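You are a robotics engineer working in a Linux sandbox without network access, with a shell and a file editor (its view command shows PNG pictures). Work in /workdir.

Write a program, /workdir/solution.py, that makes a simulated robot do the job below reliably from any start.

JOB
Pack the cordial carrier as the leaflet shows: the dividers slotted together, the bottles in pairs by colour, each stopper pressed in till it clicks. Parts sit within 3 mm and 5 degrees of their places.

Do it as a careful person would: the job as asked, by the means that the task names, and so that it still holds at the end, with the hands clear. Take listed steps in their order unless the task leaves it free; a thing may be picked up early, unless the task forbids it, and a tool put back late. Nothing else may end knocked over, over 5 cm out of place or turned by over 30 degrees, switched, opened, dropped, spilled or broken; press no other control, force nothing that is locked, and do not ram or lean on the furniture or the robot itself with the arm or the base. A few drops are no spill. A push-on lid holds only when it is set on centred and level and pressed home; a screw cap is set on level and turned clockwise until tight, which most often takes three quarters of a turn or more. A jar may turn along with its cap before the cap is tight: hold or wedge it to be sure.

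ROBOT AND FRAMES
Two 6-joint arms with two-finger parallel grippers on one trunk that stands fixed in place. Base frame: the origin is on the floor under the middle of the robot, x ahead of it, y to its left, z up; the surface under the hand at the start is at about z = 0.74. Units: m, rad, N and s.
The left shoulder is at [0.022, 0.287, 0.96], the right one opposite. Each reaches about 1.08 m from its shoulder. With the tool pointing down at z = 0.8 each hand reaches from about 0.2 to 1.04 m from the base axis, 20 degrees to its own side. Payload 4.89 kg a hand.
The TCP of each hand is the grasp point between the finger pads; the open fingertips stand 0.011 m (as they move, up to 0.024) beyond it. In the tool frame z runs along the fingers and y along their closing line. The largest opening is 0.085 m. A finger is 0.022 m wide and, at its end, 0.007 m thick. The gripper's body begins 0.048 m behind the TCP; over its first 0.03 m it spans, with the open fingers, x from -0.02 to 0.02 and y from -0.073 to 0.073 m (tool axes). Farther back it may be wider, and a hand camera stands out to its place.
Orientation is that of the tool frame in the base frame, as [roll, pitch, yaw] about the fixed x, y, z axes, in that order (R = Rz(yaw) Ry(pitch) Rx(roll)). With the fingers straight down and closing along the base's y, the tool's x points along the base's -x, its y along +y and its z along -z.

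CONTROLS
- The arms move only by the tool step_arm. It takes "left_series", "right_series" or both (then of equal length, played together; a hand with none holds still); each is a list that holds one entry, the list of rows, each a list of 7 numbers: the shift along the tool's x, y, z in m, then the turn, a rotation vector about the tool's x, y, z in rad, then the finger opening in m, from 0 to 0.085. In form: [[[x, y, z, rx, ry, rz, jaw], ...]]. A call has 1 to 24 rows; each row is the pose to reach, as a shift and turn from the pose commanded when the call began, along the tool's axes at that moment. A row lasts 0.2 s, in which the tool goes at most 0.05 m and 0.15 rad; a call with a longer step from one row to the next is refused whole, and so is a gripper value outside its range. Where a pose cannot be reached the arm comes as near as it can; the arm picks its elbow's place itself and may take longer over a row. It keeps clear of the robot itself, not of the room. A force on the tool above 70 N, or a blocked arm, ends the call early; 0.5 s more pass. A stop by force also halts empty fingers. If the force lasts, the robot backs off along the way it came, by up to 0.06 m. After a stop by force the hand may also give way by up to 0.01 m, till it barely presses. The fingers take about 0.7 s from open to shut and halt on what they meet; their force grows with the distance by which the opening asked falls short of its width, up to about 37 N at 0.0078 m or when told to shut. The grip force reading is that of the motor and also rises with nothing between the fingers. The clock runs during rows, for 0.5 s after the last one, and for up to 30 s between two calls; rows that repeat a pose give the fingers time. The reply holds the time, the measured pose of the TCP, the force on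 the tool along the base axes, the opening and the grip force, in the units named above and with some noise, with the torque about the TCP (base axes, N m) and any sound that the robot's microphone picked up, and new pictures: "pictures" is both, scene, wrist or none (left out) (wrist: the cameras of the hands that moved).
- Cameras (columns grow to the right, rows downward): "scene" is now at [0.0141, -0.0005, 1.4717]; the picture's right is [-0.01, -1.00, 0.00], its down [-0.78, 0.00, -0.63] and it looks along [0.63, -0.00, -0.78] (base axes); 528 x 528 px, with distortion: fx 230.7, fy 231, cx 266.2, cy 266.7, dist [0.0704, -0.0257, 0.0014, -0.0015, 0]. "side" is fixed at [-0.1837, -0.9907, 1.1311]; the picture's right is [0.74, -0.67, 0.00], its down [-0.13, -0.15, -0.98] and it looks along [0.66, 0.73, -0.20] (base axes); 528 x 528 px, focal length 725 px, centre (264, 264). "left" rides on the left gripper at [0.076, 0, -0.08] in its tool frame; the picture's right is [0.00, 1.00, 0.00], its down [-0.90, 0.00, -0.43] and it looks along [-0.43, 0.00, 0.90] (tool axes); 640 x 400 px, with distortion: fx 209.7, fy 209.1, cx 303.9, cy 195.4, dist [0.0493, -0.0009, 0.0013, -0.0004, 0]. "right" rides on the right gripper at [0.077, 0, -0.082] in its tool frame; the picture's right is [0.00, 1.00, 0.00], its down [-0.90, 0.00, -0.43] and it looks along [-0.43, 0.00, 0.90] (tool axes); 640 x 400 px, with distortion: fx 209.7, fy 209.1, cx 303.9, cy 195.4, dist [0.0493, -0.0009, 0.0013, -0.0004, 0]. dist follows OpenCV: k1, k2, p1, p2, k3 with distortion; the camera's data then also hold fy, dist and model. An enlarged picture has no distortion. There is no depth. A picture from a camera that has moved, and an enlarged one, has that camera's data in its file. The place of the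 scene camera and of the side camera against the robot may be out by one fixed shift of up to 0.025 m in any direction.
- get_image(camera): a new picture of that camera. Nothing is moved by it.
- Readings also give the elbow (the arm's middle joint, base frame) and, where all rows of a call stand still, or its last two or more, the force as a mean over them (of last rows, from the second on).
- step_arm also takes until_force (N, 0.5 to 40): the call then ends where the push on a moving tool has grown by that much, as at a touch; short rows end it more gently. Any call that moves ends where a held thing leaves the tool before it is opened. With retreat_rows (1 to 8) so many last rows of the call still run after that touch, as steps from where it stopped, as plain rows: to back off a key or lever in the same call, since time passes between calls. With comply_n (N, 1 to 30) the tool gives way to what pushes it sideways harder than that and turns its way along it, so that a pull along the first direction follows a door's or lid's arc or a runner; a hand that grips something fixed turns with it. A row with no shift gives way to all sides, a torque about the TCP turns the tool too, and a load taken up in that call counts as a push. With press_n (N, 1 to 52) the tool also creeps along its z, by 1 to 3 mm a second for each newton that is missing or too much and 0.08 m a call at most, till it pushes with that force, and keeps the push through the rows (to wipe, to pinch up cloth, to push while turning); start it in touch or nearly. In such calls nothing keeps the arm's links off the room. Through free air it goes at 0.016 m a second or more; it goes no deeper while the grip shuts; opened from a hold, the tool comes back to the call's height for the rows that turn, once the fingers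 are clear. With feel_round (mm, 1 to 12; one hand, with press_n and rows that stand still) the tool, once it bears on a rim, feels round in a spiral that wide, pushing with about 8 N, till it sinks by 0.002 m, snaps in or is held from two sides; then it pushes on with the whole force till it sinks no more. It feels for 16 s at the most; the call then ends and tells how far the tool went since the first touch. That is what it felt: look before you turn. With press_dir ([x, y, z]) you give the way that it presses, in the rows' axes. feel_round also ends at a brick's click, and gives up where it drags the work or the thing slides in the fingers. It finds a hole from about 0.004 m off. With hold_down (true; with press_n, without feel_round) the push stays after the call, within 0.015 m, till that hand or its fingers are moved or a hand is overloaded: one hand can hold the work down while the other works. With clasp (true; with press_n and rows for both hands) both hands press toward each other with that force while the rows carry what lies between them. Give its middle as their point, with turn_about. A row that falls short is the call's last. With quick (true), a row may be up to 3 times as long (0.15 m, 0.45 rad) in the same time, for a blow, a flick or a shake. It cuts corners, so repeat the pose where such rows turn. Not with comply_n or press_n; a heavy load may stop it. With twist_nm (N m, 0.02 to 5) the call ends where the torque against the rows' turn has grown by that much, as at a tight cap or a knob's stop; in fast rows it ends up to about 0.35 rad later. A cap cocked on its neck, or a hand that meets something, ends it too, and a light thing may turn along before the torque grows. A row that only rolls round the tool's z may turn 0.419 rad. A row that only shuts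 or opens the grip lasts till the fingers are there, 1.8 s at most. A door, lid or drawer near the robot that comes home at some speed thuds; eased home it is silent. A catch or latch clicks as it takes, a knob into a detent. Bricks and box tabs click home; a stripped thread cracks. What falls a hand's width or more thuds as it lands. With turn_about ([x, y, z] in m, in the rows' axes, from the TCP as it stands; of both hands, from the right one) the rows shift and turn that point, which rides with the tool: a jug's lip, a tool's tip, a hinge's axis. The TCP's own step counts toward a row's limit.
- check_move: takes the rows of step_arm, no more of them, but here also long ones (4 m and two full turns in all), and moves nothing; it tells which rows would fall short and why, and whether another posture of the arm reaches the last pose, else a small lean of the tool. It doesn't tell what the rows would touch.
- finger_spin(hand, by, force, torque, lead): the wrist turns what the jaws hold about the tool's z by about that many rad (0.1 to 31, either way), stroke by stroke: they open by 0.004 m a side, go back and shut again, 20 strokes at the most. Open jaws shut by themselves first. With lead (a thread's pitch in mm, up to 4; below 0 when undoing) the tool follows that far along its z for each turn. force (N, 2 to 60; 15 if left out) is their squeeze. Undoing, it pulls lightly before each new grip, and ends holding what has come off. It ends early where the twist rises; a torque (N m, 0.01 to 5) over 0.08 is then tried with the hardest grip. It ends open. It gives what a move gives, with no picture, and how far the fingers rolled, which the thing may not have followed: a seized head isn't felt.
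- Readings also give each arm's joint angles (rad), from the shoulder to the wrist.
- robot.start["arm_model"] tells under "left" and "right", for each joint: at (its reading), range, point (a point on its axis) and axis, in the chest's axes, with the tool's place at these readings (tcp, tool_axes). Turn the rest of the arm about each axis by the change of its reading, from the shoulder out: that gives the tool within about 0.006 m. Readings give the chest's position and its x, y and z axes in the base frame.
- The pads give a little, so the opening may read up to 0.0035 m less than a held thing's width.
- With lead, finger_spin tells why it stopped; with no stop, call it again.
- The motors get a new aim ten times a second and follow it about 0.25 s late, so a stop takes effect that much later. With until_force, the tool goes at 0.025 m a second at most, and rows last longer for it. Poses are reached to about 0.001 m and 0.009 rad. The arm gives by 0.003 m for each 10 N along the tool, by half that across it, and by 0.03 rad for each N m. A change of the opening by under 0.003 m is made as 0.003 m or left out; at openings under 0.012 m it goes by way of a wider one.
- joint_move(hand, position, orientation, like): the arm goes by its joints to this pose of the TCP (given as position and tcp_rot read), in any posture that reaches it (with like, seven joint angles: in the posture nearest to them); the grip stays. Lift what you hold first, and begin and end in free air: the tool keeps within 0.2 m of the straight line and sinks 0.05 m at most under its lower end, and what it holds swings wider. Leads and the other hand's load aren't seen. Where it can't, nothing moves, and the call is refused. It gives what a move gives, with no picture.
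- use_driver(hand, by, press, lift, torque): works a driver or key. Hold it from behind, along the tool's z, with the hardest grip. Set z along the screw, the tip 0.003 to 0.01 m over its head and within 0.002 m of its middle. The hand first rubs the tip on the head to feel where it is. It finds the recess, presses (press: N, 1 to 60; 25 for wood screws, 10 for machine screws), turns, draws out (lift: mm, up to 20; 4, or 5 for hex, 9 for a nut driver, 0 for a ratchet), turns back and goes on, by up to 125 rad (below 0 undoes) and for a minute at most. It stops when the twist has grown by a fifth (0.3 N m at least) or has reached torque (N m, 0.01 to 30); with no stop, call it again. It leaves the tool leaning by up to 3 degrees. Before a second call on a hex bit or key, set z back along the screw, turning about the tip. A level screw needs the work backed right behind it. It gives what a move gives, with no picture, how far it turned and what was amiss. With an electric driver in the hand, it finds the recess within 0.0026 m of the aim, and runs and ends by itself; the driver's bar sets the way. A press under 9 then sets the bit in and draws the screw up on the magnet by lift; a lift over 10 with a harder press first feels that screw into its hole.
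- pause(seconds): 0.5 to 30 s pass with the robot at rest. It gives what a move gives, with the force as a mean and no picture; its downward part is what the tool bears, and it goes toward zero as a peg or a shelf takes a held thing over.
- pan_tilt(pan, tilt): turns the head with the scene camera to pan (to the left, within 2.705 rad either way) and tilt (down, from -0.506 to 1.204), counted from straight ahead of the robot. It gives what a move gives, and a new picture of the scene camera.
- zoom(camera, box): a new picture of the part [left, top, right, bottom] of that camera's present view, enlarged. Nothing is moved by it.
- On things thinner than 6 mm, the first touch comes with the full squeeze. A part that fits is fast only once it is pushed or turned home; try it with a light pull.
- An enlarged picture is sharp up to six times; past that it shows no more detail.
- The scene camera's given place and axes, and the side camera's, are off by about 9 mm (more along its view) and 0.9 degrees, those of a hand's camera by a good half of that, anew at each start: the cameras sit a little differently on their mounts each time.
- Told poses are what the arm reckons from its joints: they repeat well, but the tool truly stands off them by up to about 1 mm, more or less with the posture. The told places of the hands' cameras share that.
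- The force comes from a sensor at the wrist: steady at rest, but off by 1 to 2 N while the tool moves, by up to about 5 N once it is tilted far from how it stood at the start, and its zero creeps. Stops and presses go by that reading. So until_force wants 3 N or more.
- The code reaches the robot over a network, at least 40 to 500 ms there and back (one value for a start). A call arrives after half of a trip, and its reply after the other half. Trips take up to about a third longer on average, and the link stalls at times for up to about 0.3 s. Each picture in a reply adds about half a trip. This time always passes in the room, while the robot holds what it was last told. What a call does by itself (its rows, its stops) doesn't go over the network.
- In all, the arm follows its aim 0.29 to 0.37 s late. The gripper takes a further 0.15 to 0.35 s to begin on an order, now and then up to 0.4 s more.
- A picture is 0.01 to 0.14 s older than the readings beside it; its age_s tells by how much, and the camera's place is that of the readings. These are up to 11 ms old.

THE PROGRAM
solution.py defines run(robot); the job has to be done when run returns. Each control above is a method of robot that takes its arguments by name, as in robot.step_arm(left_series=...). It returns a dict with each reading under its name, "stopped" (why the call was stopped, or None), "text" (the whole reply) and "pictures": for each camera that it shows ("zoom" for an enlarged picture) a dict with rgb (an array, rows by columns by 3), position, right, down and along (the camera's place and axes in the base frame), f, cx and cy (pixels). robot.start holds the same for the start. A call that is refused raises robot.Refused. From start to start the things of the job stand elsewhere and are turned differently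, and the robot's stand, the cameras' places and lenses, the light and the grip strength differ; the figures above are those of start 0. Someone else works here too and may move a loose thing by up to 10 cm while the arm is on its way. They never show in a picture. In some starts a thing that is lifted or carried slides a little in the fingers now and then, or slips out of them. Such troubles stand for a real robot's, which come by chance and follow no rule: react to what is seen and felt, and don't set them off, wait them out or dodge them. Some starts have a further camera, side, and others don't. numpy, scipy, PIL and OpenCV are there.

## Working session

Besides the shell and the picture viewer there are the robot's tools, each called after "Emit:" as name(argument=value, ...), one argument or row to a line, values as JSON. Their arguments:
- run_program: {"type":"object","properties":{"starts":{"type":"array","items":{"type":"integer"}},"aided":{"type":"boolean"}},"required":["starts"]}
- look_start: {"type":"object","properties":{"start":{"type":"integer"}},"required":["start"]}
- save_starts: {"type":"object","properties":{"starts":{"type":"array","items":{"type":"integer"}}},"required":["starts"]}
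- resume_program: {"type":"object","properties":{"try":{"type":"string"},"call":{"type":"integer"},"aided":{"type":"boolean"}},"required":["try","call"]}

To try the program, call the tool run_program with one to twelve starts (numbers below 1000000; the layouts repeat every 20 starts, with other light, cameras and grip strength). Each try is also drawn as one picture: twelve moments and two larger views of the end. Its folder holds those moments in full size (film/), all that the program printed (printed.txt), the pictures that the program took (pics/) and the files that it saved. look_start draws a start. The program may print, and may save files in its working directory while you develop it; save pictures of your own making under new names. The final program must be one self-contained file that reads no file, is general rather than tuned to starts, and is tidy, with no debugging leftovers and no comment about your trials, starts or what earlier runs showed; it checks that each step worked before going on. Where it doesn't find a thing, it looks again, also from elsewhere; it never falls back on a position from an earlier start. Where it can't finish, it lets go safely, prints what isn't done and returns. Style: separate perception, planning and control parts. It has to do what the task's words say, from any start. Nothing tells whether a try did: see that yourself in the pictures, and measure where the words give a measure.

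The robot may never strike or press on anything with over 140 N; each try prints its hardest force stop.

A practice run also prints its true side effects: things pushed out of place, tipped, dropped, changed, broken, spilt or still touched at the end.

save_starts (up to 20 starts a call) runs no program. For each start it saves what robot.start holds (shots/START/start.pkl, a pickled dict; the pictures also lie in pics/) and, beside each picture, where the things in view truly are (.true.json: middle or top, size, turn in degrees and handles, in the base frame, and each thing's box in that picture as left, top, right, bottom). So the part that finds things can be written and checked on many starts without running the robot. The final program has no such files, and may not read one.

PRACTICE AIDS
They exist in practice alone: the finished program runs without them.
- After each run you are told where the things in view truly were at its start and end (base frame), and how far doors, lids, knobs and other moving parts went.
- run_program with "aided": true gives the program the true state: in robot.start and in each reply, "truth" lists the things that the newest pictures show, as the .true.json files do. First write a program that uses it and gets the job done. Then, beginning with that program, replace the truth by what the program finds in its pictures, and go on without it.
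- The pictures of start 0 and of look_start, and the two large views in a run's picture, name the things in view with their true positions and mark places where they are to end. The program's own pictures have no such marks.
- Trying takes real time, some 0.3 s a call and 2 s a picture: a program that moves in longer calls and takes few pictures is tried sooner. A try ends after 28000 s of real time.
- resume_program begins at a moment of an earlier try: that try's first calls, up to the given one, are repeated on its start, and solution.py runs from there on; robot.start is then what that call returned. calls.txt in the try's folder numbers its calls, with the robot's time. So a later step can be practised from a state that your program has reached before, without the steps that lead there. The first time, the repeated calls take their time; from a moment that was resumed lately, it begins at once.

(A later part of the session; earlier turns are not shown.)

```bash
cd /workdir; cat src/d_planning.py; cat dev/p1.py
```

```text
# ------------------------------------------------------------------ planning

BACK_OFF = 45 * MM      # distance along the fingers from which a grasp is begun
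HOVER = 28 * MM         # height of a carried thing over the first thing that it could meet
LEAST_ROOM = 1.2 * MM
LEAST_SLACK = 7 * MM    # how much of its stretch the arm keeps in hand


class Linkage:
    """The build of one arm, read from its model: where its links lie for a pose of the hand."""

    def __init__(self, model, chest):
        points, tcp = transform(chest, model["point"]), transform(chest, model["tcp"])
        axes = np.array(model["axis"]) @ chest[:3, :3].T
        self.shoulder = np.r_[points[0, :2], points[1, 2]]
        self.stretch = sum(length(np.cross(points[b] - points[a], axes[1])) for a, b in ((1, 3), (3, 4)))
        self.offset = (points[5] - points[0]) @ axes[1]
        self.wrist = abs((points[6] - points[5]) @ axes[5])
        self.tool = abs((tcp - points[5]) @ axes[6])
        self.spin_limit = model["range"][6][1] - 0.2

    def solve(self, hands):
        """The bearing of the arm, its spare stretch, the spin of its last joint and its wrist's points."""
        up = hands[..., :3, 2]
        wrist = hands[..., :3, 3] + self.tool * up
        out = (wrist - self.shoulder)[..., :2]
        bearing = np.arctan2(out[..., 1], out[..., 0]) - np.arcsin(np.clip(self.offset / length(out), -1, 1))
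        across = frame(yaw=bearing)[..., :3, 1]
        ahead = unit(np.cross(across, up))
        knuckle = wrist - self.wrist * ahead
        hub = knuckle - self.offset * across
        spin = np.arctan2(-(ahead * hands[..., :3, 1]).sum(-1), (ahead * hands[..., :3, 0]).sum(-1))
        forearm = hub + 0.12 * unit(self.shoulder + (0, 0, 0.1) - hub)
        slack = self.stretch - length(hub - self.shoulder)
        return bearing, slack, spin, np.stack([wrist, knuckle, hub, forearm], -2)

    def strain(self, hands):
        """How awkward each pose is for the arm; infinite where it cannot be taken."""
        bearing, slack, spin, _ = self.solve(hands)
        inward = -bearing * np.sign(self.shoulder[1])
        possible = ((slack > LEAST_SLACK - 0.5 * MM) & (slack < 0.55) & (abs(spin) < self.spin_limit)
                    & (inward < 50 * DEG))
        strain = np.maximum(0.035 - slack, 0) / 0.02 + (spin / 2.5) ** 2 + np.maximum(inward - 0.4, 0) * 3
        return np.where(possible, strain, np.inf)

    def coordinates(self, hand):
        """Position, yaw, pitch and roll of a pose, with the yaw counted the way the wrist can turn."""
        yaw, pitch, roll = angles(hand)
        bearing = self.solve(hand)[0]
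        return np.r_[hand[:3, 3], bearing + wrap(yaw - bearing), pitch, roll]

    def draw_in(self, hands):
        """The poses, each drawn toward the shoulder as far as it takes to reach it."""
        for _ in range(4):
            bearing, slack, _, _ = self.solve(hands)
            hands = shifted(hands, np.minimum(slack - LEAST_SLACK, 0)[..., None] * frame(yaw=bearing)[..., :3, 0])
        return hands


def hand_balls(opening):
    """Balls (x, y, z, radius) that cover the hand and its camera, in the hand's frame."""
    face, tip = opening / 2 / MM, -fingertip(opening) / MM
    finger = [(x, face + y, tip + z, 0) for x in (-11, -5.5, 0, 5.5, 11)
              for y, z in ((0, 0), (7, 0), (0, 7), (7.5, 7), (0, 14), (9, 14), (0, 22), (15, 22), (0, 32))]
    finger += [(x, face + 11 + share * (42 - face), tip + 36 + share * (32 - tip), 11 + 9 * share)
               for x in (-4, 4) for share in (0, 0.25, 0.5, 0.75, 1)]
    body = [(0, -20, 68, 22), (0, 20, 68, 22), (0, 0, 105, 42), (0, 0, 140, 42), (0, 0, 180, 48),
            (-80, 0, 100, 27), (-52, 0, 115, 22), *((46, y, z, 19) for y in (-10, 10) for z in (88, 112))]
    return np.vstack([finger, np.array(finger) * (1, -1, 1, 1), body]) * MM


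def load_balls(kind, hold):
    """Points all over a held thing, as balls in the hand's frame."""
    spans = zip(kind.corners.min(0), kind.corners.max(0))
    points = grid(*(np.linspace(low, high, 2 + int((high - low) / 0.02)) for low, high in spans))
    points = points[np.min([solid.distance(points) for solid in kind.bulk], 0) < 0.1 * MM]
    points = transform(hold, np.r_[kind.corners, points])
    return np.c_[points, np.zeros(len(points))]


def clearance(centres, radii, solids, limit=0.04):
    """The least gap between each set of balls and the solids, up to a limit."""
    flat, radii = centres.reshape(-1, 3), np.broadcast_to(radii, centres.shape[:-1]).ravel()
    low, high = flat - (radii + limit)[:, None], flat + (radii + limit)[:, None]
    gaps = np.full(len(flat), limit)
    for solid, pose in solids:
        corners = transform(pose, solid.corners)
        near = np.flatnonzero(low[:, 2] < corners[:, 2].max())
        near = near[((high[near] > corners.min(0)) & (low[near] < corners.max(0))).all(1)]
        gaps[near] = np.minimum(gaps[near], solid.distance(transform(inverse(pose), flat[near])) - radii[near])
    return gaps.reshape(centres.shape[:-1]).min(-1)


def room(linkage, hands, balls, solids, limit=0.04):
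    """The least gap between the solids and the hand with its wrist, at each pose."""
    centres = np.concatenate([transform(hands, balls[:, :3]), linkage.solve(hands)[3]], -2)
    return clearance(centres, np.r_[balls[:, 3], 0.065, 0.065, 0.065, 0.055], solids, limit)


def between(start, end):
    """An even number of poses, close together, from one set of coordinates up to another."""
    count = 2 * int(np.ceil(max(length(end[:3] - start[:3]) / 0.032, length(end[3:] - start[3:]) / 0.125)))
    steps = start + np.linspace(0, 1, count + 1)[1:, None] * (end - start)
    return frame(steps[:, :3], *steps[:, 3:].T)


def plan_route(linkage, start, goal, balls, solids):
    """Up, across and down: the legs of the lowest way with good room, else of the roomiest; or None."""
    first, last = linkage.coordinates(start), linkage.coordinates(goal)
    needed = min(LEAST_ROOM, room(linkage, np.array([start, goal]), balls, solids).min() - MM)
    best, best_room = None, -np.inf
    for height in max(first[2], last[2]) + np.arange(0, 0.24, 0.015):
        corners = [first, np.r_[first[:2], height, first[3:]], np.r_[last[:2], height, last[3:]], last]
        legs = [linkage.draw_in(between(a, b)) for a, b in zip(corners, corners[1:])]
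        poses = np.concatenate([start[None], *legs, goal[None]])
        if np.isinf(linkage.strain(poses[1:])).any():
            continue
        gaps = room(linkage, poses, balls, solids)
        crossing = gaps[len(legs[0]):len(legs[0]) + len(legs[1]) + 1].min()
        if gaps.min() >= needed and crossing > best_room + MM:
            best, best_room = [leg for leg in legs if len(leg)], crossing
            if crossing >= HOVER + 5 * MM:
                break
    return best


def plan_views(linkage, target, distance, ray, yaw, pitch):
    """Poses of the hand from which its camera sees a target along about this ray, best first."""
    yaws, pitches, ahead, aside = DEG * grid(range(-180, 180, 15), range(-32, 25, 8), (3, 10, 17), (-20, -10, 0, 10, 20)).T
    hands = frame(yaw=yaws, pitch=pitches)
    rays = (hands[:, :3, :3] @ unit(np.c_[np.tan(ahead), np.tan(aside), -np.ones_like(ahead)])[..., None])[..., 0]
    hands = shifted(hands, target - distance * rays - transform(hands, HAND_CAMERA))
    cost = (length(rays - unit(np.array(ray, float))) / (5 * DEG) + abs(wrap(yaws - yaw)) / (30 * DEG)
            + (abs(pitches - pitch) + abs(ahead - 10 * DEG) + abs(aside) / 2) / (15 * DEG) + linkage.strain(hands))
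    order = np.argsort(cost)[:30]
    return hands[order[np.isfinite(cost[order])]]


@dataclass(eq=False)
class Grasp:
    pose: np.ndarray    # of the hand, in the thing's frame
    width: float
    cost: float


def pinch(height, lean, depth, width, cost=0.0, aside=0):
    """A grasp whose fingertips reach depth past the point at this height on a thing's axis."""
    pose = frame((0, 0, height * MM), pitch=lean * DEG)
    return Grasp(pose @ frame((aside * MM, 0, fingertip(width * MM) - depth * MM)), width * MM, cost)


def stopper_grasps():
    """Grasps of the head from all leans, the better the more of its side lies on the pads."""
    side = np.outer(np.linspace(14, 26, 13) * MM, (0, 0, 1))
    grasps = []
    for lean, depth, aside in grid(range(-150, 151, 10), (3.5, 6, 9), (-5, 0, 5)):
        grasp = pinch(20, lean, depth, 25, aside=aside)
        x, _, z = transform(inverse(grasp.pose), side).T
        missed = np.sum((abs(x) > 11 * MM) | (z < -fingertip(grasp.width)))
        if missed <= 5:
            grasps.append(replace(grasp, cost=0.15 * missed + 0.08 * abs(aside)))
    return grasps


BOTTLE_GRASPS = ([pinch(115, lean, 18, 23.6) for lean in range(-24, 25, 8)]
                 + [pinch(52, sign * lean, 12, 46, 1) for lean in range(35, 91, 5) for sign in (-1, 1)])
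GRASPS = {SHORT: [pinch(52, lean, 11, 6) for lean in range(-20, 21, 10)],
          HANDLE: [pinch(126, lean, 22, 6) for lean in range(-20, 21, 10)],
          STOPPER: stopper_grasps(), **dict.fromkeys(BOTTLES, BOTTLE_GRASPS)}


@dataclass(eq=False)
class Transfer:
    """One arm's way to take a thing from where it rests to a seat or to a spot on the mat."""
    side: str
    thing: Thing
    grasp: Grasp
    opening: float
    start: np.ndarray   # the thing's pose, turned about its axis to suit the grasp
    goal: np.ndarray
    cost: float
    seat: Seat = None


def turns(kind, pose):
    """The poses with a level y axis in which a thing is the same to look at and to hold."""
    free = kind.round and abs(np.sin(tilt(pose))) < 0.1
    return pose @ frame(yaw=np.arange(0, 360, 15 if free else 180) * DEG)


def backed_off(hands):
    return hands @ frame((0, 0, BACK_OFF))


def hover_shift(seat):
    """From where a thing is to be put to where it is first brought."""
    return np.array([0, 0, HOVER + seat.depth]) + seat.standoff if seat else np.array([0, 0, HOVER])


def lift_height(thing, solids):
    """How far a thing has to rise to be free of what it stands in."""
    points = load_balls(thing.kind, thing.pose)[:, :3]
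    rises = np.arange(20, 150, 10) * MM
    gaps = clearance(points + np.outer(rises, (0, 0, 1))[:, None], 0, solids)
    return rises[np.argmax(gaps >= min(4 * MM, gaps.max()))]


def pose_costs(linkage, hands, above, grasps, gap, solids, steepest):
    """What it costs to hold each grasp (rows) in each pose (columns); infinite where it cannot be done."""
    costs = (linkage.strain(hands) + linkage.strain(backed_off(hands)) + linkage.strain(shifted(hands, above))) / 2
    costs = np.where(tilt(hands) <= steepest, costs + (tilt(hands) / (25 * DEG)) ** 2, np.inf)
    for width in {grasp.width for grasp in grasps}:
        tried = np.isfinite(costs) & np.array([grasp.width == width for grasp in grasps])[:, None]
        if tried.any():
            balls = hand_balls(width + 2 * gap)
            gaps = np.minimum(room(linkage, hands[tried], balls, solids, 8 * MM),
                              room(linkage, hands[tried] @ frame((0, 0, 20 * MM)), balls, solids, 8 * MM))
            costs[tried] += np.where(gaps > LEAST_ROOM, (8 * MM - gaps) / (4 * MM), np.inf)
    return costs


def plan_transfer(linkages, world, thing, goals, seat=None, extra=0.0):
    """The cheapest way to bring a thing to one of the goals, each with its extra cost; or None."""
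    kind, solids = thing.kind, world.solids(without=thing)
    starts, lift = turns(kind, thing.pose), np.array([0, 0, lift_height(thing, solids)])
    steepest = (25 if seat else 56) * DEG
    options = []
    for (side, linkage), (gap, gap_cost) in itertools.product(linkages.items(), ((7 * MM, 0), (3.5 * MM, 1.2))):
        grasps = [grasp for grasp in GRASPS[kind] if tilt(goals @ grasp.pose).min() <= steepest]
        holds = np.array([grasp.pose for grasp in grasps])[:, None]
        taking = pose_costs(linkage, starts @ holds, lift, grasps, gap, solids, 56 * DEG)
        taking += np.array([grasp.cost for grasp in grasps])[:, None]
        for chosen in np.array_split(np.argsort(taking.min(1)), range(8, len(grasps), 8)):
            chosen = chosen[np.isfinite(taking[chosen]).any(1)]
            if not len(chosen):
                break
            putting = extra + pose_costs(linkage, goals @ holds[chosen], hover_shift(seat),
                                         [grasps[g] for g in chosen], gap, solids, steepest)
            spins = [linkage.solve(poses @ holds[chosen])[2] for poses in (starts, goals)]
            costs = (taking[chosen][:, :, None] + putting[:, None] + gap_cost
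                     + 0.4 * abs(spins[0][:, :, None] - spins[1][:, None]))
            for g, cost in zip(chosen, costs):
                s, e = np.unravel_index(cost.argmin(), cost.shape)
                if np.isfinite(cost[s, e]):
                    options.append(Transfer(side, thing, grasps[g], grasps[g].width + 2 * gap,
                                            starts[s], goals[e], cost[s, e], seat))
            if np.isfinite(costs).any():
                break
    for option in sorted(options, key=lambda option: option.cost)[:12]:
        hold = option.grasp.pose
        balls = np.r_[hand_balls(option.grasp.width), load_balls(kind, inverse(hold))]
        if plan_route(linkages[option.side], shifted(option.start @ hold, lift),
                      shifted(option.goal @ hold, hover_shift(seat)), balls, solids) is not None:
            return option
    return None


def free_spots(world, thing, count=7):
    """Open spots on the mat, well apart, with a cost that grows with their distance from the carrier."""
    spots = transform(world.mat.pose, grid(np.arange(-110, 71, 20), np.arange(-340, 341, 20), [0]) * MM)
    others = [solid for solid in world.solids(without=thing) if solid[0] not in (MAT_SLAB, TABLE)]
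    gaps = clearance(spots[:, None] + np.outer((5, 30), (0, 0, MM)), 0, others, 0.1)
    costs = (0.1 - gaps) / 0.025 + length(spots - thing.middle) / 0.3 + length(spots - world.carrier.middle) / 0.3
    usable = (gaps > thing.kind.corners[:, 0].max() + 15 * MM) & (length((spots - thing.middle)[:, :2]) > 0.05)
    chosen = []
    for index in np.argsort(costs):
        if usable[index] and len(chosen) < count and all(length(spots[index] - spots[k]) > 0.07 for k in chosen):
            chosen.append(index)
    return spots[chosen], costs[chosen]


def plan_detour(linkages, world, thing):
    """A way to set a thing down on the mat, nearer to upright or at least easier to take; or None."""
    spots, costs = free_spots(world, thing)
    lean = tilt(thing.pose)
    for rest in (0, 90) if 30 * DEG < lean < 135 * DEG else (90,) if lean > 90 * DEG else (0,):
        poses = frame(yaw=np.arange(0, 360, 15) * DEG, pitch=rest * DEG)
        if rest:
            poses = np.concatenate([poses[::2], poses[::2] @ frame(yaw=np.pi)])
        offsets = transform(poses, thing.kind.middle)
        offsets[:, 2] = transform(poses, thing.kind.corners)[..., 2].min(1)
        if len(spots):
            goals = np.concatenate([shifted(poses, spot - offsets) for spot in spots])
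            plan = plan_transfer(linkages, world, thing, goals, extra=np.repeat(costs, len(poses)))
            if plan:
                return plan
    return None


def plan_step(linkages, world, seat):
    """The next transfer toward filling a seat: straight there if any thing allows it; or None."""
    things = [thing for thing in world.loose if thing.kind is seat.kind]
    goals = turns(seat.kind, world.place_of(seat))
    plans = [plan_transfer(linkages, world, thing, goals, seat) for thing in things]
    if not any(plans) and seat.kind.round:
        plans = [plan_detour(linkages, world, thing) for thing in things]
    return min(filter(None, plans), key=lambda plan: plan.cost, default=None)


def plan_press(linkage, hand, top, solids):
    """A pose, near the hand's, in which the shut fingertips bear on the middle of a stopper's top."""
    yaw = angles(hand)[0]
    yaws, pitches = (grid(range(-90, 91, 15), range(-24, 25, 4)) * DEG).T
    hands = frame(yaw=yaw + yaws, pitch=pitches)
    edges = np.c_[np.clip(pitches / (8 * DEG), -1, 1) * 11 * MM, 0 * pitches, -fingertip(0) + 0 * pitches]
    hands = shifted(hands, top - (hands[:, :3, :3] @ edges[..., None])[..., 0])
    costs = linkage.strain(raised(hands, 25 * MM)) + abs(pitches) / (6 * DEG) + abs(yaws) / (60 * DEG)
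    costs[room(linkage, raised(hands, -2 * MM), hand_balls(0), solids) < 3 * MM] = np.inf
    return hands[costs.argmin()] if np.isfinite(costs.min()) else None

from lib import *
import pickle,os
os.chdir('/workdir'); sys.path.insert(0,'/workdir'); from tt import things
def build(s):
    T=things(s); st=pickle.load(open(f'shots/{s}/start.pkl','rb'))
    h=[x for x in T if x['name']=='handle divider'][0]['centre']; o=np.array([h[0]-.105,h[1]+.235,.751])
    w=World(); w.mat=Thing(MAT,frame(o+[.02,0,0])); w.carrier=Thing(CARRIER,frame(o))
    rng=np.random.default_rng(s)
    for x in T:
        k=kind_of(x)
        if k and k is not CARRIER:
            P=frame(yaw=x['yaw']*DEG,pitch=0)
            if x['tilt']: P=frame(yaw=(np.pi/2 if k.glass else (x['yaw']+(90 if rng.random()<.5 else -90))*DEG),pitch=x['tilt']*DEG)
            P=shifted(P,np.array(x['centre'])-transform(P,[0,0,k.height/2])); w.loose.append(Thing(k,P))
    rim=np.array([[o[0]+.108+.09*np.cos(a),o[1]+.605+.10*np.sin(a)] for a in np.arange(8)*np.pi/4])
    w.clutter={'left':[Solid(np.vstack([np.c_[rim+k*(rim.mean(0)-rim),np.full(8,.74+z)] for k,z in((0,0),(0,.015),(.4,.065))])/MM)]}
    chest=frame(st['chest position'])
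    return w,{h:Linkage(st['arm_model'][h],chest) for h in('left','right')}
if __name__=='__main__':
  for s in map(int,sys.argv[1:]):
    w,L=build(s); out=[]; t0=time.time()
    for step in leaflet():
        for seat in step:
            for k in range(4):
                p=plan_step(L,w,seat)
                if not p: out.append('NONE:'+seat.name); w.packed[seat]=inverse(w.carrier.pose)@w.place_of(seat); break
                a,b=p.start@p.grasp.pose,p.goal@p.grasp.pose; f=lambda a:'%d/%d'%tuple(np.round(angles(a)[:2]/DEG))
                out.append(f"{seat.kind.name[:2]}{p.side[0].upper()}{'' if p.seat else '*'}({f(a)}>{f(b)}{'n' if p.opening-p.grasp.width<.01 else ''} {p.cost:.0f})")
                w.loose.remove(p.thing)
                if p.seat:
                    w.packed[seat]=inverse(w.carrier.pose)@p.goal
                    if seat.kind is STOPPER:
                        q=plan_press(L[p.side],b,transform(p.goal,[0,0,.0275]),w.solids(without=seat)); out[-1]+='p'+('NONE' if q is None else '%d'%np.round(angles(q)[1]/DEG))
                    break
                w.loose.append(Thing(seat.kind,p.goal))
    print(s,w.carrier.pose[:2,3],'%.0fs'%(time.time()-t0),' '.join(out))
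```

```bash
cd /workdir; cat dev/collect.py; cat dev/lib.py dev/data.py dev/last.sh dev/show.py tt.py; ls runs | tail -30
```

```text
import numpy as np, cv2, pickle, time
from scipy.spatial.transform import Rotation as Rot
DOWN=np.diag([-1.,1.,-1.])
def rot(q): return Rot.from_euler('ZYX',q[3:6]).as_matrix()@DOWN
def P(p,yaw=0,pitch=0,roll=0): return np.r_[p,np.radians([yaw,pitch,roll])]
CAM=np.array([.0765,0,-.081]); CR=np.array([[0,-.902,-.4317],[1,0,0],[0,-.4317,.902]])
class B:
    def __init__(s,robot):
        s.r=robot; s.last=robot.start; s.jaw={h:.085 for h in('left','right')}; s.log=[]; s.yaw={h:0 for h in s.jaw}; s.f=open('log.txt','w')
        s.K={h:robot.start['pictures'][h] for h in s.jaw}; s.T=robot.start['truth']
    def pose(s,h):
        e=Rot.from_matrix(Rot.from_euler('xyz',s.last[h+'_tcp_rot']).as_matrix()@DOWN).as_euler('ZYX')
        e[0]=s.yaw[h]+(e[0]-s.yaw[h]+np.pi)%(2*np.pi)-np.pi
        return np.r_[s.last[h+'_position'],e]
    def go(s,h,*W,jaw=None,step=.04,hold=0,**kw):
        if jaw is not None: s.jaw[h]=jaw
        a=s.pose(h); path=[]
        for w in W or [a]:
            n=max(1,int(np.ceil(max(np.linalg.norm(w[:3]-a[:3])/step,np.linalg.norm(w[3:]-a[3:])/.12))))
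            path+=[a+(w-a)*i/n for i in range(1,n+1)]; a=w
        path+=[a]*hold
        k=int(np.ceil(len(path)/22))
        for part in np.array_split(np.array(path),k):
            a=s.pose(h); R0=rot(a)
            rows=[[*(R0.T@(w[:3]-a[:3])),*Rot.from_matrix(R0.T@rot(w)).as_rotvec(),s.jaw[h]] for w in part]
            s.last=s.r.step_arm(**{h+'_series':[np.array(rows).tolist()]},pictures='none',**kw)
            s.yaw[h]=part[-1][3]
            if s.last['stopped']:
                if 'as much as was asked' not in s.last['stopped']: s.say('STOP',s.last['time'],s.pose(h)[:3],s.last['stopped'][:150],s.extra())
                break
        return s.last['stopped']
    def settle(s,h,w):
        for i in range(3):
            a=s.pose(h); R0=rot(a)
            d=np.r_[np.round(R0.T@(w[:3]-a[:3])/.001)*.001,np.round(Rot.from_matrix(R0.T@rot(w)).as_rotvec()/.00873)*.00873]
            if not d.any(): return i
            s.last=s.r.step_arm(**{h+'_series':[[[*map(float,d),s.jaw[h]]]*2]},pictures='none')
        return 3
    def push(s,h,d,step=.004,**kw):
        n=int(np.ceil(abs(d)/step)); s.last=s.r.step_arm(**{h+'_series':[[[0,0,d*i/n,0,0,0,s.jaw[h]] for i in range(1,n+1)]]},pictures='none',**kw)
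    def extra(s): return [x[:150] for x in s.last['text'].split('\n') if not x.startswith(('time','left','right','chest','head','stopped','truth'))]
    def snap(s,h,c=None,rad=.05,tag=''):
        q=s.pose(h); R=rot(q); K=s.K[h]
        if c is None: r=s.r.get_image(camera=h); p=dict(r['pictures'][h])
        else:
            d=CR.T@(R.T@(np.array(c)-q[:3])-CAM); u=K['cx']+K['f']*d[0]/d[2]; v=K['cy']+K['f']*d[1]/d[2]
            hh=np.clip(K['f']*rad/d[2],33.4,199); u=np.clip(u,hh*1.6,640-hh*1.6); v=np.clip(v,hh,400-hh)
            r=s.r.zoom(camera=h,box=[int(u-hh*1.6),int(v-hh),int(u+hh*1.6),int(v+hh)]); p=dict(r['pictures']['zoom'])
        p.update(tag=tag,hand=h,pose=q,width=s.last[h+'_width'],truth=r.get('truth'),time=s.last['time'])
        p['rgb']=cv2.imencode('.png',p['rgb'])[1]
        if p['truth']: s.T=p['truth']
        s.log.append(p); return p
    def save(s): pickle.dump(s.log,open('log.pkl','wb'))
    def say(s,*a): print(*a,file=s.f,flush=True)
    def vp(s,c,dist,yaw=0,pitch=0,roll=0,off=14):
        q=P(c,yaw,pitch,roll); a=np.radians(off); q[:3]-=rot(q)@(CAM+dist*np.array([-np.sin(a),0,np.cos(a)])); return q
    def look(s,h,c,dist,rad,tag,**k):
        s.go(h,s.vp(c,dist,**k),hold=2); return s.snap(h,c if rad else None,rad,tag)
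SG=[1]
def up(q,z): q=q.copy(); q[2]=z; return q
def run(robot):
    b=B(robot)
    try: job(robot,b)
    finally: b.save()
def job(robot,b):
    th=lambda t:t['things'] if isinstance(t,dict) else t
    all0=th(b.T)
    hd=[x for x in all0 if x['name']=='handle divider'][0]
    o=np.array([hd['centre'][0]-.105,hd['centre'][1]+.235,0])
    def near(name,p):
        c=[x for x in th(b.T) if name in x['name']]
        c.sort(key=lambda x:np.linalg.norm(np.array(x['centre'])-p))
        return c[0] if c else None
    park={'left':P([.45,.55,1.1]),'right':P([.45,-.55,1.1])}
    b.go('right',park['right'])
    for h,sg in(('left',1),('right',-1)):
        b.look(h,o+[.02,0,.75],.42,None,'wide',off=8)
        for yaw,pitch,roll in[(0,0,0),(-70*sg,0,0),(70*sg,0,0),(0,-20,0),(0,22,0)]:
            b.look(h,o+[0,0,.82],.24,.115,'cal',yaw=yaw,pitch=pitch,roll=roll)
        b.go(h,up(b.vp(o+[0,0,.82],.24),1.05))
        for d in([-.06,.25],[.06,.42]):
            b.look(h,o+[d[0],sg*d[1],.75],.38,.22,'survey',off=8)
        for x in all0:
            c=np.array(x['centre'])
            if h=='right' and 'cork' in x['name']:
                b.look(h,c,.27,.035,'cork_a',off=0); b.look(h,c,.27,.035,'cork_b',off=25)
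            if h=='left' and 'gift' in x['name'] and x['tilt']>3:
                b.look(h,c,.27,.09,'lying_a',off=0); b.look(h,c,.27,.09,'lying_b',off=25)
        if h=='left': b.go(h,up(b.pose(h),1.1),park[h])
    def carry(h,name,p,yaw,gz,jaw,lift,dst,dz,rad,force=8):
      for attempt in range(3):
        q=b.pose(h); b.go(h,up(q,max(lift,q[2])),P([p[0],p[1],max(lift,q[2])],yaw),P([p[0],p[1],p[2]+gz+.045],yaw),jaw=jaw,hold=2)
        b.snap(h,p,rad,name+'_pre'); 
        if not b.log[-1]['truth']: b.snap(h,tag='full'); b.log[-2]['truth']=b.T; b.log.pop()
        x=near(name,p)
        if x is None or np.linalg.norm(np.array(x['centre'])-p)>.002:
            b.say('MOVED',b.last['time'],name,p,x and (x['centre'],x['tilt']))
            if x is None or x['tilt']>3: return
            p=np.array(x['centre']); continue
        if b.go(h,P(p+[0,0,gz],yaw),step=.01,hold=1,until_force=8): b.say('BLOCKED',name); continue
        b.go(h,jaw=0,hold=1)
        if b.last[h+'_width']<.003: b.say('MISS',name); b.go(h,jaw=jaw); continue
        g=b.pose(h)[:3]-p; t0=b.last['time']
        if name=='cork': view=b.vp(dst,.19,off=0); view[2]=max(view[2],lift)
        else: view=P(dst+[0,0,gz+dz],yaw)
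        if b.go(h,P(p+[0,0,gz+.025],yaw),step=.012) or b.go(h,P([p[0],p[1],lift],yaw),up(view,max(lift,view[2])),view,hold=2) or b.last[h+'_width']<.003:
            q=b.pose(h); b.go(h,up(q,1.05),jaw=jaw); b.snap(h,tag='lost'); x=near(name,q[:3]-g)
            b.say('LOST',name,'t',b.last['time']-t0,'from',p,'hand',(q[:3]-g).round(3),x and (x['centre'],x['tilt']))
            if x is None or x['tilt']>3: return
            p=np.array(x['centre']); continue
        q=b.pose(h)
        if name=='cork': b.snap(h,dst,.03,'mouth'); b.snap(h,q[:3]-g,.02,name+'_held')
        else: b.snap(h,q[:3]-g,rad,name+'_held')
        if not b.log[-1]['truth']: b.snap(h,tag='full'); b.log[-2]['truth']=b.T; b.log.pop()
        x=near(name,q[:3]-g); e=np.array(x['centre'])-q[:3]+g
        if abs(e).max()>.0014 or x['tilt']>1: b.say('SLID',name,(e*1000).round(1),x['tilt']); g=g-e
        goal=P(dst+g,yaw); pre=goal+[0,0,dz-(.003 if name!='cork' else 0),0,0,0]
        if name=='cork': b.go(h,up(pre,view[2]),pre,hold=1)
        if name in('short','handle'):
            for off in(.002,.001,0):
                v=rot(pre)[:,1]*off*SG[0]; SG[0]*=-1; w=pre+[*v,0,0,0]; b.go(h,w,hold=1); n=b.settle(h,w); e=((b.pose(h)-pre)*1000).round(1).tolist()
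                b.push(h,b.pose(h)[2]-goal[2]+.004,until_force=8); d=((b.pose(h)-goal)[:3]*1000).round(1)
                b.say('  ',name,n,e,'->',d,b.last[h+'_contact_force'],b.last[h+'_ft_torque'])
                if d[2]<2: break
                b.push(h,b.pose(h)[2]-pre[2],step=.02)
        elif name=='cork':
            b.settle(h,pre); b.push(h,b.pose(h)[2]-goal[2]+.004,until_force=6); d=((b.pose(h)-goal)[:3]*1000).round(1); x1=b.extra()
            b.push(h,.012,step=.001,until_force=28); b.say('  cork',d,x1,((b.pose(h)-goal)[:3]*1000).round(1),b.last[h+'_contact_force'],b.extra(),bool(b.last['stopped']))
        else:
            b.go(h,goal-[0,0,.004,0,0,0],step=.005,until_force=force); d=((b.pose(h)-goal)[:3]*1000).round(1)
            if abs(d[2])>1.5: b.say('  down',name,d)
        b.go(h,jaw=jaw,hold=1); b.go(h,up(b.pose(h),lift)); return
    h='right'
    for y0,y1 in((-.155,.028),(-.215,-.028)):
        carry(h,'short',o+[-.03,y0,.782],0,.034,.025,.905,o+[0,y1,.79],.07,.075)
    b.go(h,up(b.pose(h),.99))
    carry(h,'handle',o+[.105,-.235,.818],90,.06,.025,.97,o+[0,0,.826],.07,.125)
    b.look(h,o+[0,0,.82],.28,.115,'divs')
    b.go(h,up(b.pose(h),1.1),park[h])
    h='left'
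    for name,y in(('elder',.056),('rose',0),('sloe',-.056)):
        bs=[x for x in all0 if name in x['name']]
        for x,dx in zip(bs,(.028,-.028)):
            if x['tilt']>3: continue
            carry(h,name,np.array(x['centre']),0,.062,.04,1.03,o+[dx,y,.818],.07,.07)
    b.go(h,up(b.pose(h),1.1),park[h])
    h='right'
    b.look(h,o+[0,0,.86],.22,.095,'mouths',off=0); b.snap(h,tag='full')
    bs=[x for x in th(b.T) if 'gift' in x['name'] and abs(x['centre'][1]-o[1])<.08]
    cs=[x for x in all0 if 'cork' in x['name'] and x['tilt']<3]
    for c,x in zip(cs,bs[::-1]):
        carry(h,'cork',np.array(c['centre']),0,.0275,.036,.96,np.array([*x['centre'][:2],.877]),.022,.03,force=6)
    b.look(h,o+[0,0,.86],.22,.095,'end',off=0); b.look(h,o+[0,0,.86],.25,.11,'end',off=25,pitch=-15)
    b.go(h,up(b.pose(h),1.1),park[h])
    if 'side' in robot.start['pictures']:
      for yaw,jaw in((-42,.025),(48,.025),(-42,.06)):
        b.go('right',P([.5,-.3,1.0],yaw),jaw=jaw,hold=3); K=robot.start['pictures']['side']; d=np.array([K['right'],K['down'],K['along']])@(np.array([.5,-.3,1.11])-K['position']); u=K['cx']+K['f']*d[0]/d[2]; v=K['cy']+K['f']*d[1]/d[2]
        if 120<u<408 and 120<v<408:
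          p=dict(robot.zoom(camera='side',box=[int(u-120),int(v-120),int(u+120),int(v+120)])['pictures']['zoom']); p.update(tag='hand',hand='scene',pose=b.pose('right'),width=jaw,rgb=cv2.imencode('.png',p['rgb'])[1]); b.log.append(p)
    b.go('right',park['right'])
    K=robot.start['pictures']['scene']; d=np.array([K['right'],K['down'],K['along']])@(o+[.29,-.11,.86]-K['position']); u=K['cx']+K['f']*d[0]/d[2]; v=K['cy']+K['f']*d[1]/d[2]
    p=dict(robot.zoom(camera='scene',box=[int(u-50),int(v-50),int(u+50),int(v+50)])['pictures']['zoom']); p.update(tag='leaf',hand='scene',rgb=cv2.imencode('.png',p['rgb'])[1]); b.log.append(p)
import sys,glob; sys.path.insert(0,'/workdir/dev')
from data import *
SRC='\n'.join(open(f).read() for f in sorted(glob.glob('/workdir/src/*.py')))
open('/workdir/dev/whole.py','w').write(SRC)
from whole import *
from mont import mont
import time
np.set_printoptions(suppress=True,precision=2,linewidth=200)
def hand_of(p): q=p['pose']; return frame(q[:3],*q[3:])
def mkview(p,cams):
    H=hand_of(p); return View(p,cams[p['hand']],[(s,H) for s in finger_solids(p['width'])])
def overlay(v,things,crop=None):
    im=v.rgb[...,::-1].copy()
    for t,col in zip(things,[(0,255,0),(255,255,0),(255,0,255)]*20):
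        for s in [s for s,c in t.kind.looks]+list(t.kind.glass):
            pts,n=outline(v,s,t.pose); ok=v.sees(pts,[(o,t.pose) for o,_ in t.kind.looks if o is not s])
            for u in v.project(pts[ok]): cv2.circle(im,(int(round(u[0]*16)),int(round(u[1]*16))),14,col,-1,cv2.LINE_AA,4)
    return im
KINDS={'short':SHORT,'handle':HANDLE,'elder':ELDERFLOWER,'rose':ROSEHIP,'sloe':SLOE,'cork':STOPPER,'bottle carrier':CARRIER}
def kind_of(x):
    for k,v in KINDS.items():
        if x['name'].startswith(k): return v
def centre(t): return transform(t.pose,[0,0,t.kind.height/2])
def true_thing(x):
    k=kind_of(x); yaw=x['yaw']*DEG+(np.pi/2 if k is CARRIER else 0)
    return Thing(k,frame(np.array(x['centre'])-[0,0,k.height/2],yaw))
def nearest_truth(T,t):
    c=[x for x in T if kind_of(x) is t.kind]
    return min(c,key=lambda x:length(np.array(x['centre'])-centre(t))) if c else None
import pickle,glob,cv2,numpy as np
RUNS=['006_start2','006_start4']+['008_start%d'%k for k in(5,9,14,18,19,32,35)]
def load(r):
    L=pickle.load(open(f'/workdir/runs/{r}/log.pkl','rb'))
    for p in L:
        if p['rgb'].ndim<3: p['rgb']=cv2.imdecode(p['rgb'],1)
        t=p.get('truth'); p['truth']=(t['things'] if isinstance(t,dict) else t) or []
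    return L
def origin(L):
    h=[x for x in L[0]['truth'] if x['name']=='handle divider'][0]['centre']
    return np.array([h[0]-.105,h[1]+.235,0])
ls -dt /workdir/runs/* | head -1
import sys,pickle,cv2,numpy as np; sys.path.insert(0,'/workdir/dev')
from mont import mont
L=pickle.load(open(sys.argv[1]+'/log.pkl','rb'))
if len(sys.argv)<3: print(' '.join(f"{i}:{p['tag']}" for i,p in enumerate(L) if '_full' not in p['tag'])); sys.exit()
cols,w=int(sys.argv[2]),int(sys.argv[3]); ims=[]
for i in sys.argv[4:]:
    p=L[int(i)]; p['rgb']=cv2.imdecode(p['rgb'],1) if p['rgb'].ndim<3 else p['rgb']; im=p['rgb'][:400,:,::-1].copy() if p['hand']!='scene' else p['rgb'][:,:,::-1].copy(); cv2.putText(im,f"{i} {p['tag']}",(4,16),0,.55,(0,255,255),1); ims.append(im)
mont(ims,cols,'/workdir/pics/a.png',w)
import json,pickle,glob,sys,numpy as np
def things(s):
    T={}
    for c in ['scene','left','right','side']:
        try: t=json.load(open(f'shots/{s}/pics/000_{c}.true.json'))['things']
        except: continue
        for x in t: T[(x['name'],tuple(x['centre']))]=x
    return list(T.values())
if __name__=='__main__':
  for s in range(20):
    T=things(s)
    h=[x for x in T if x['name']=='handle divider'][0]
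    a=np.radians(h['yaw']+90); R=np.array([[np.cos(a),-np.sin(a)],[np.sin(a),np.cos(a)]])
    o=np.array(h['centre'][:2])-R@[0.105,-0.235]
    f=lambda x:(R.T@(np.array(x['centre'][:2])-o)*1000).round().astype(int).tolist()
    print(s,'o',o.round(3),'yaw',h['yaw']+90,'z',h['foot_top_z'][0], set(x['name'] for x in T if 'bottle' not in x['name'][-6:] and 'cork' not in x['name'] and 'divider' not in x['name']))
    print('   C',' '.join(f"{f(x)}z{x['centre'][2]*1000-740:.0f}"+(f"t{x['tilt']}" if x['tilt'] else '') for x in T if 'cork' in x['name']).replace(', ',','))
    print('   B',' '.join(f"{x['name'][0]}{f(x)}"+(f"t{x['tilt']}y{x['yaw']:.0f}z{x['centre'][2]}" if x['tilt'] else '') for x in T if 'gift' in x['name']).replace(', ',','))
002_start0
003_start0
004_start0
005_start0
006_start2
006_start4
007_start0
008_start14
008_start18
008_start19
008_start32
008_start35
008_start5
008_start9
```

View /workdir/start0/pics/000_scene.png

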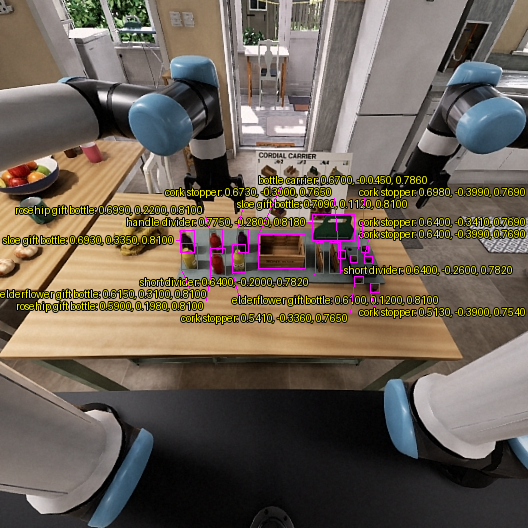

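```bash
cd /workdir; python tt.py; python dev/show.py runs/008_start5; cat dev/t2.py dev/t6.py dev/t1.py dev/mont.py
```

```text
0 o [ 0.67  -0.045] yaw 0.0 z 0.751 {'bottle carrier'}
   C [-157,-345]z14 [-129,-291]z25 [-30,-354]z29 [-30,-296]z29 [28,-354]z29 [3,-255]z25
   B e[-55,355] e[-60,165] r[-80,243] r[29,265] s[23,380] s[39,157]
1 o [ 0.82  -0.045] yaw 0.0 z 0.751 set()
   C [-174,-372]z14 [-144,-299]z14 [-30,-354]z29 [-30,-296]z29 [6,-393]z25 [78,-313]z23t90
   B e[-79,396] e[-60,165] r[-55,233] r[72,241] s[30,393] s[50,165]
2 o [ 0.72  -0.045] yaw 0.0 z 0.751 {'bottle carrier'}
   C [-157,-382]z14t180 [-79,-260]z25 [-24,-448]z14t180 [-30,-296]z29 [77,-351]z23t90 [28,-296]z29
   B e[-49,363] e[-75,179] r[-60,250] r[15,260] s[50,335] s[50,165]
3 o [0.62  0.055] yaw 0.0 z 0.751 {'cordial carrier board'}
   C [-88,-383]z25 [-170,-283]z14 [-6,-443]z12t90 [-40,-259]z25 [34,-390]z25 [40,-251]z25
   B e[-61,383] e[-67,184] r[-76,266] r[34,251] s[50,335] s[50,165]
4 o [ 0.62  -0.095] yaw 0.0 z 0.751 {'bottle carrier'}
   C [-165,-352]z14 [-122,-252]z25 [-37,-396]z25 [7,-254]z25 [22,-409]z14 [66,-297]z25
   B e[-42,392] e[-60,165] r[-60,250] r[34,293] s[47,475]t90y-180z0.763 s[63,200]
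5 o [0.72  0.005] yaw 0.0 z 0.751 {'bottle carrier'}
   C [-160,-385]z14 [-143,-301]z11t67 [-26,-385]z25 [-30,-296]z29 [-18,-453]z11t67 [24,-249]z23t90
   B e[-60,335] e[-83,161] r[-60,250] r[86,233] s[80,338] s[50,165]
6 o [0.67  0.005] yaw 0.0 z 0.751 {'bottle carrier'}
   C [-145,-388]z14 [-158,-266]z14 [-22,-399]z25 [5,-264]z25 [58,-365]z25 [66,-291]z25
   B e[-43,353] e[-60,165] r[-60,250] r[74,256] s[67,352] s[79,152]
7 o [ 0.67  -0.045] yaw 0.0 z 0.751 {'bottle carrier'}
   C [-119,-380]z25 [-155,-251]z14 [-30,-354]z29 [-30,-296]z29 [52,-387]z25 [28,-296]z29
   B e[-60,335] e[-60,165] r[-60,250] r[50,250] s[29,399] s[65,172]
8 o [0.62  0.105] yaw 0.0 z 0.751 {'bottle carrier'}
   C [-147,-347]z14 [-79,-248]z23t90 [-30,-354]z29 [-23,-252]z25 [33,-385]z25 [28,-296]z29
   B e[-48,328] e[-77,188] r[-60,250] r[63,265] s[32,368] s[75,156]
9 o [0.77  0.055] yaw 0.0 z 0.751 {'bottle carrier'}
   C [-140,-343]z15t107 [-141,-287]z14 [-30,-354]z29 [-30,-296]z29 [74,-389]z25 [28,-296]z29
   B e[-76,336] e[-60,165] r[-60,250] r[90,238] s[20,352] s[64,147]
10 o [0.72  0.055] yaw 0.0 z 0.751 {'bottle carrier'}
   C [-184,-353]z14 [-80,-256]z25 [-37,-391]z25 [-30,-296]z29 [28,-354]z29 [28,-296]z29
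   B e[-76,399] e[-51,176] r[-60,250] r[50,250] s[35,376] s[28,150]
11 o [ 0.77  -0.095] yaw 0.0 z 0.751 {'bottle carrier'}
   C [-165,-378]z14 [-145,-284]z14 [-30,-354]z29 [-30,-296]z29 [9,-409]z14 [28,-296]z29
   B e[-41,348] e[-59,142] r[-55,238] r[46,236] s[79,331] s[50,165]
12 o [ 0.77  -0.045] yaw 0.0 z 0.751 {'bottle carrier'}
   C [-61,-398]z25 [-151,-338]z14 [-30,-354]z29 [-30,-296]z29 [57,-409]z14 [59,-293]z25
   B e[-85,366] e[-80,169] r[-73,265] r[18,258] s[51,473]t90y1z0.763 s[30,143]
13 o [0.67  0.005] yaw 0.0 z 0.751 {'bottle carrier'}
   C [-148,-322]z14 [-150,-274]z12t90 [-30,-354]z29 [-30,-296]z29 [39,-395]z25 [28,-296]z29
   B e[-85,367] e[-76,163] r[-70,268] r[22,230] s[78,349] s[18,129]
14 o [0.82  0.005] yaw 0.0 z 0.751 {'bottle carrier'}
   C [-149,-403]z14 [-150,-298]z14 [-15,-446]z12t90 [-30,-296]z29 [48,-426]z11t67 [28,-296]z29
   B e[-60,335] e[-60,165] r[-60,250] r[50,250] s[68,318] s[50,165]
15 o [0.77  0.005] yaw 0.0 z 0.751 {'bottle carrier'}
   C [-187,-364]z14 [-154,-274]z14 [-30,-354]z29 [-27,-249]z23t90 [11,-420]z12t90 [28,-296]z29
   B e[-77,366] e[-71,175] r[-60,250] r[50,250] s[27,324] s[30,180]
16 o [0.72  0.005] yaw 0.0 z 0.751 {'bottle carrier'}
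   C [-160,-355]z14 [-155,-295]z14 [-30,-354]z29 [-30,-296]z29 [72,-357]z25 [28,-296]z29
   B e[-60,335] e[-60,165] r[-75,249] r[22,236] s[85,318] s[26,165]
17 o [0.72  0.005] yaw 0.0 z 0.751 {'bottle carrier'}
   C [-74,-391]z25 [-163,-334]z14 [-30,-354]z29 [-30,-296]z29 [32,-384]z25 [31,-265]z25
   B e[-60,335] e[-60,165] r[-60,250] r[33,270] s[83,382] s[28,139]
18 o [0.62  0.105] yaw 0.0 z 0.751 {'bottle carrier'}
   C [-148,-410]z14 [-145,-273]z11t68 [-30,-354]z29 [-30,-296]z29 [38,-409]z14 [37,-249]z23t90
   B e[-79,466]t90y0z0.763 e[-81,163] r[-60,250] r[80,237] s[20,331] s[78,167]
19 o [0.82  0.005] yaw 0.0 z 0.751 set()
   C [-121,-329]z25 [-151,-254]z14 [-21,-395]z25 [-30,-296]z29 [28,-354]z29 [28,-296]z29
   B e[-45,468]t90y-179z0.763 e[-76,187] r[-60,250] r[50,250] s[50,335] s[50,165]
0:wide 1:cal 2:cal 3:cal 4:cal 5:cal 6:survey 7:survey 8:wide 9:cal 10:cal 11:cal 12:cal 13:cal 14:survey 15:survey 16:cork_a 17:cork_b 18:cork_a 19:cork_b 20:cork_a 21:cork_b 22:cork_a 23:cork_b 24:cork_a 25:cork_b 26:cork_a 27:cork_b 28:short_pre 29:short_held 30:short_pre 31:short_held 32:handle_pre 33:handle_held 34:divs 35:elder_pre 36:elder_held 37:elder_pre 38:elder_held 39:rose_pre 40:rose_held 41:rose_pre 42:rose_held 43:sloe_pre 44:sloe_held 45:sloe_pre 46:sloe_held 47:mouths 48:full 49:cork_pre 50:mouth 51:cork_held 52:cork_pre 53:mouth 54:cork_held 55:cork_pre 56:mouth 57:cork_held 58:end 59:end 60:leaf
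from lib import *
import pickle
C=pickle.load(open('cams.pkl','rb')); ims=[]
for r in RUNS:
    L=load(r); o=origin(L); cams={h:Camera(*C[r][h]) for h in('left','right')}
    T={(x['name'],tuple(x['centre'])):x for p in L if p['tag'] in('wide','survey') for x in p['truth']}.values()
    car=Thing(CARRIER,frame(o+[0,0,.751])); known=[(CARRIER.looks[0][0],car.pose)]
    for h,kinds in(('left',(ELDERFLOWER,ROSEHIP,SLOE)),('right',(SHORT,HANDLE,STOPPER))):
        vs=[mkview(p,cams) for p in L if p['tag'] in('survey','wide') and p['hand']==h]; F=[]
        for k in kinds:
            t0=time.time()
            ch=Chart(o+[0.0,0,.751+min(k.middle[2],.04)],(.28,.56),.003)
            size={SHORT:.03,HANDLE:.08,STOPPER:.025}.get(k,.045)
            S=spots(k.looks[0][1],vs,ch,size,known); res=[]
            for s in S:
                on=abs(s[0]-o[0]-.02)<.15 and abs(s[1]-o[1])<.4
                if k is SHORT and not on: continue
                t=recognise(k,s,[.751 if on else .74],vs,k.radius*.7); x=nearest_truth(T,t); e=(centre(t)-x['centre'])*1000
                if length(e)<12: res.append('%.2f:%s/%d'%(t.score,e.round().astype(int),tilt(t.pose)/DEG-x['tilt'])); F.append(t)
                elif t.score>.1: res.append('F%.2f'%t.score); F.append(t)
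            print(r[4:],k.name[:6],len(S),'%.1fs'%(time.time()-t0),' '.join(res))
from lib import *
import pickle,collections
C=pickle.load(open('cams.pkl','rb')); rows=[]; res=collections.defaultdict(list)
for r in RUNS:
    L=load(r); o=origin(L); cams={h:Camera(*C[r][h]) for h in('left','right')}
    for i,p in enumerate(L):
        if p['tag']!='cork_a': continue
        vs=[mkview(q,cams) for q in L[i:i+2]]
        x=min([x for x in p['truth'] if 'cork' in x['name']],key=lambda x:length(np.array(x['centre'])[:2]-vs[0].eye[:2]))
        c=np.array(x['centre']); on=abs(c[0]-o[0]-.02)<.15 and abs(c[1]-o[1])<.4
        t0=time.time(); t=recognise(STOPPER,c+[.003,.002,0],[.751 if on else .74],vs,.012)
        e=(centre(t)-c)*1000; d=tilt(t.pose)/DEG-x['tilt']
        if abs(d)>3 or x['tilt'] or length(e)>3.5: print(r,i,x['tilt'],e.round(1),'%.0f %.2f %.1fs'%(d,t.score,time.time()-t0))
        rows.append([*e,d,t.score])
        if x['tilt']==0:
            t=refine(t,vs,freedom(1,0),1*MM)
            for v,n in zip(vs,'ab'):
                ed=find_edges(v,STOPPER.looks[0][0],BROWN,t.pose,1*MM,[]); k=(ed.weights*np.exp(-.5*(ed.offsets/.0004)**2)).argmax(1)
                res[n].append(np.median(ed.offsets[np.arange(len(k)),k])*1000)
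rows=np.array(rows); print(len(rows),rows.mean(0),rows.std(0),rows[:,4].min()); print({k:(np.mean(v).round(3),np.std(v).round(3)) for k,v in res.items()})
for r in ['008_start5','006_start2','008_start18']:
    L=load(r); o=origin(L); cams={h:Camera(*C[r][h]) for h in('left','right')}; v=mkview(L[0],cams)
    ch=Chart(o+[.25,0,.74],(.12,.3),.001); rgb=ch.colours(v); w=(GREY(rgb)>.5)&(rgb.mean(-1)>90)&(ch.points[...,0]-o[0]>.185)
    j=np.argmax(w.sum(0)>150); print(r,'leaflet foot x',ch.points[0,j,0]-o[0],'y',ch.points[w[:,j+4],0,1][[0,-1]]-o[1])
from lib import *
import pickle
OUT={}
for r in RUNS:
    L=load(r); o=origin(L); cams={h:Camera() for h in('left','right')}
    for h in cams:
        t0=time.time()
        w=[mkview(p,cams) for p in L if p['tag']=='wide' and p['hand']==h]
        m=match(MAT,[frame([.7,0,.751],a*DEG) for a in range(-20,21,5)],w,.25)[0]
        m2=refine(m,w,freedom((20,20,0),(0,0,5)),15*MM)
        pts=transform(m2.pose,grid(np.linspace(-.14,.14,30),np.linspace(-.38,.38,60),[0]))
        rgb=w[0].sample(w[0].project(pts)[None],1)[0]; rgb=rgb[(GREY(rgb)>.5)&w[0].sees(pts)]; g=np.median(rgb/rgb.mean(1,keepdims=True),0); cams[h].grey=(cams[h].grey*g).astype(np.float32)
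        c=match(CARRIER,[m2.pose@frame(yaw=a*DEG) for a in range(-40,41,8)],w,.15)[0]
        c2=refine(c,w,freedom((10,10,0),(0,0,5)),8*MM)
        vs=[mkview(p,cams) for p in L if p['tag'] in('cal','survey','wide') and p['hand']==h]
        c3=refine(c2,vs,freedom((10,10,2),(0,0,2)),15*MM,mount_free=freedom(6,1))
        c3=refine(c3,vs,freedom((10,10,2),(0,0,2)),3*MM,mount_free=freedom(6,1))
        f=lambda t:(t.pose[:3,3]-o-[0,0,.751])*1000
        print(r[4:],h[0],'cal %.2f'%c3.score,f(c3),angles(c3.pose)[:1]/DEG,cams[h].mount[:3,3]*1000,'%.1fs'%(time.time()-t0))
    OUT[r]={h:(c.mount,c.grey) for h,c in cams.items()}
pickle.dump(OUT,open('/workdir/dev/cams.pkl','wb'))
import sys,cv2,numpy as np
def mont(ims,cols,out,w=640):
    ims=[cv2.resize(i,(w,int(i.shape[0]*w/i.shape[1])),interpolation=cv2.INTER_AREA) for i in ims]
    h=max(i.shape[0] for i in ims)
    ims=[np.pad(i,((0,h-i.shape[0]),(0,0),(0,0))) for i in ims]
    while len(ims)%cols: ims.append(ims[0]*0)
    cv2.imwrite(out,np.vstack([np.hstack(ims[i:i+cols]) for i in range(0,len(ims),cols)]))
if __name__=='__main__':
    out,cols,w=sys.argv[1],int(sys.argv[2]),int(sys.argv[3])
    ims=[]
    for f in sys.argv[4:]:
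        im=cv2.imread(f); cv2.putText(im,f.split('/')[-1][:-4],(4,16),0,.55,(0,255,255),1); ims.append(im)
    mont(ims,cols,out,w)
```

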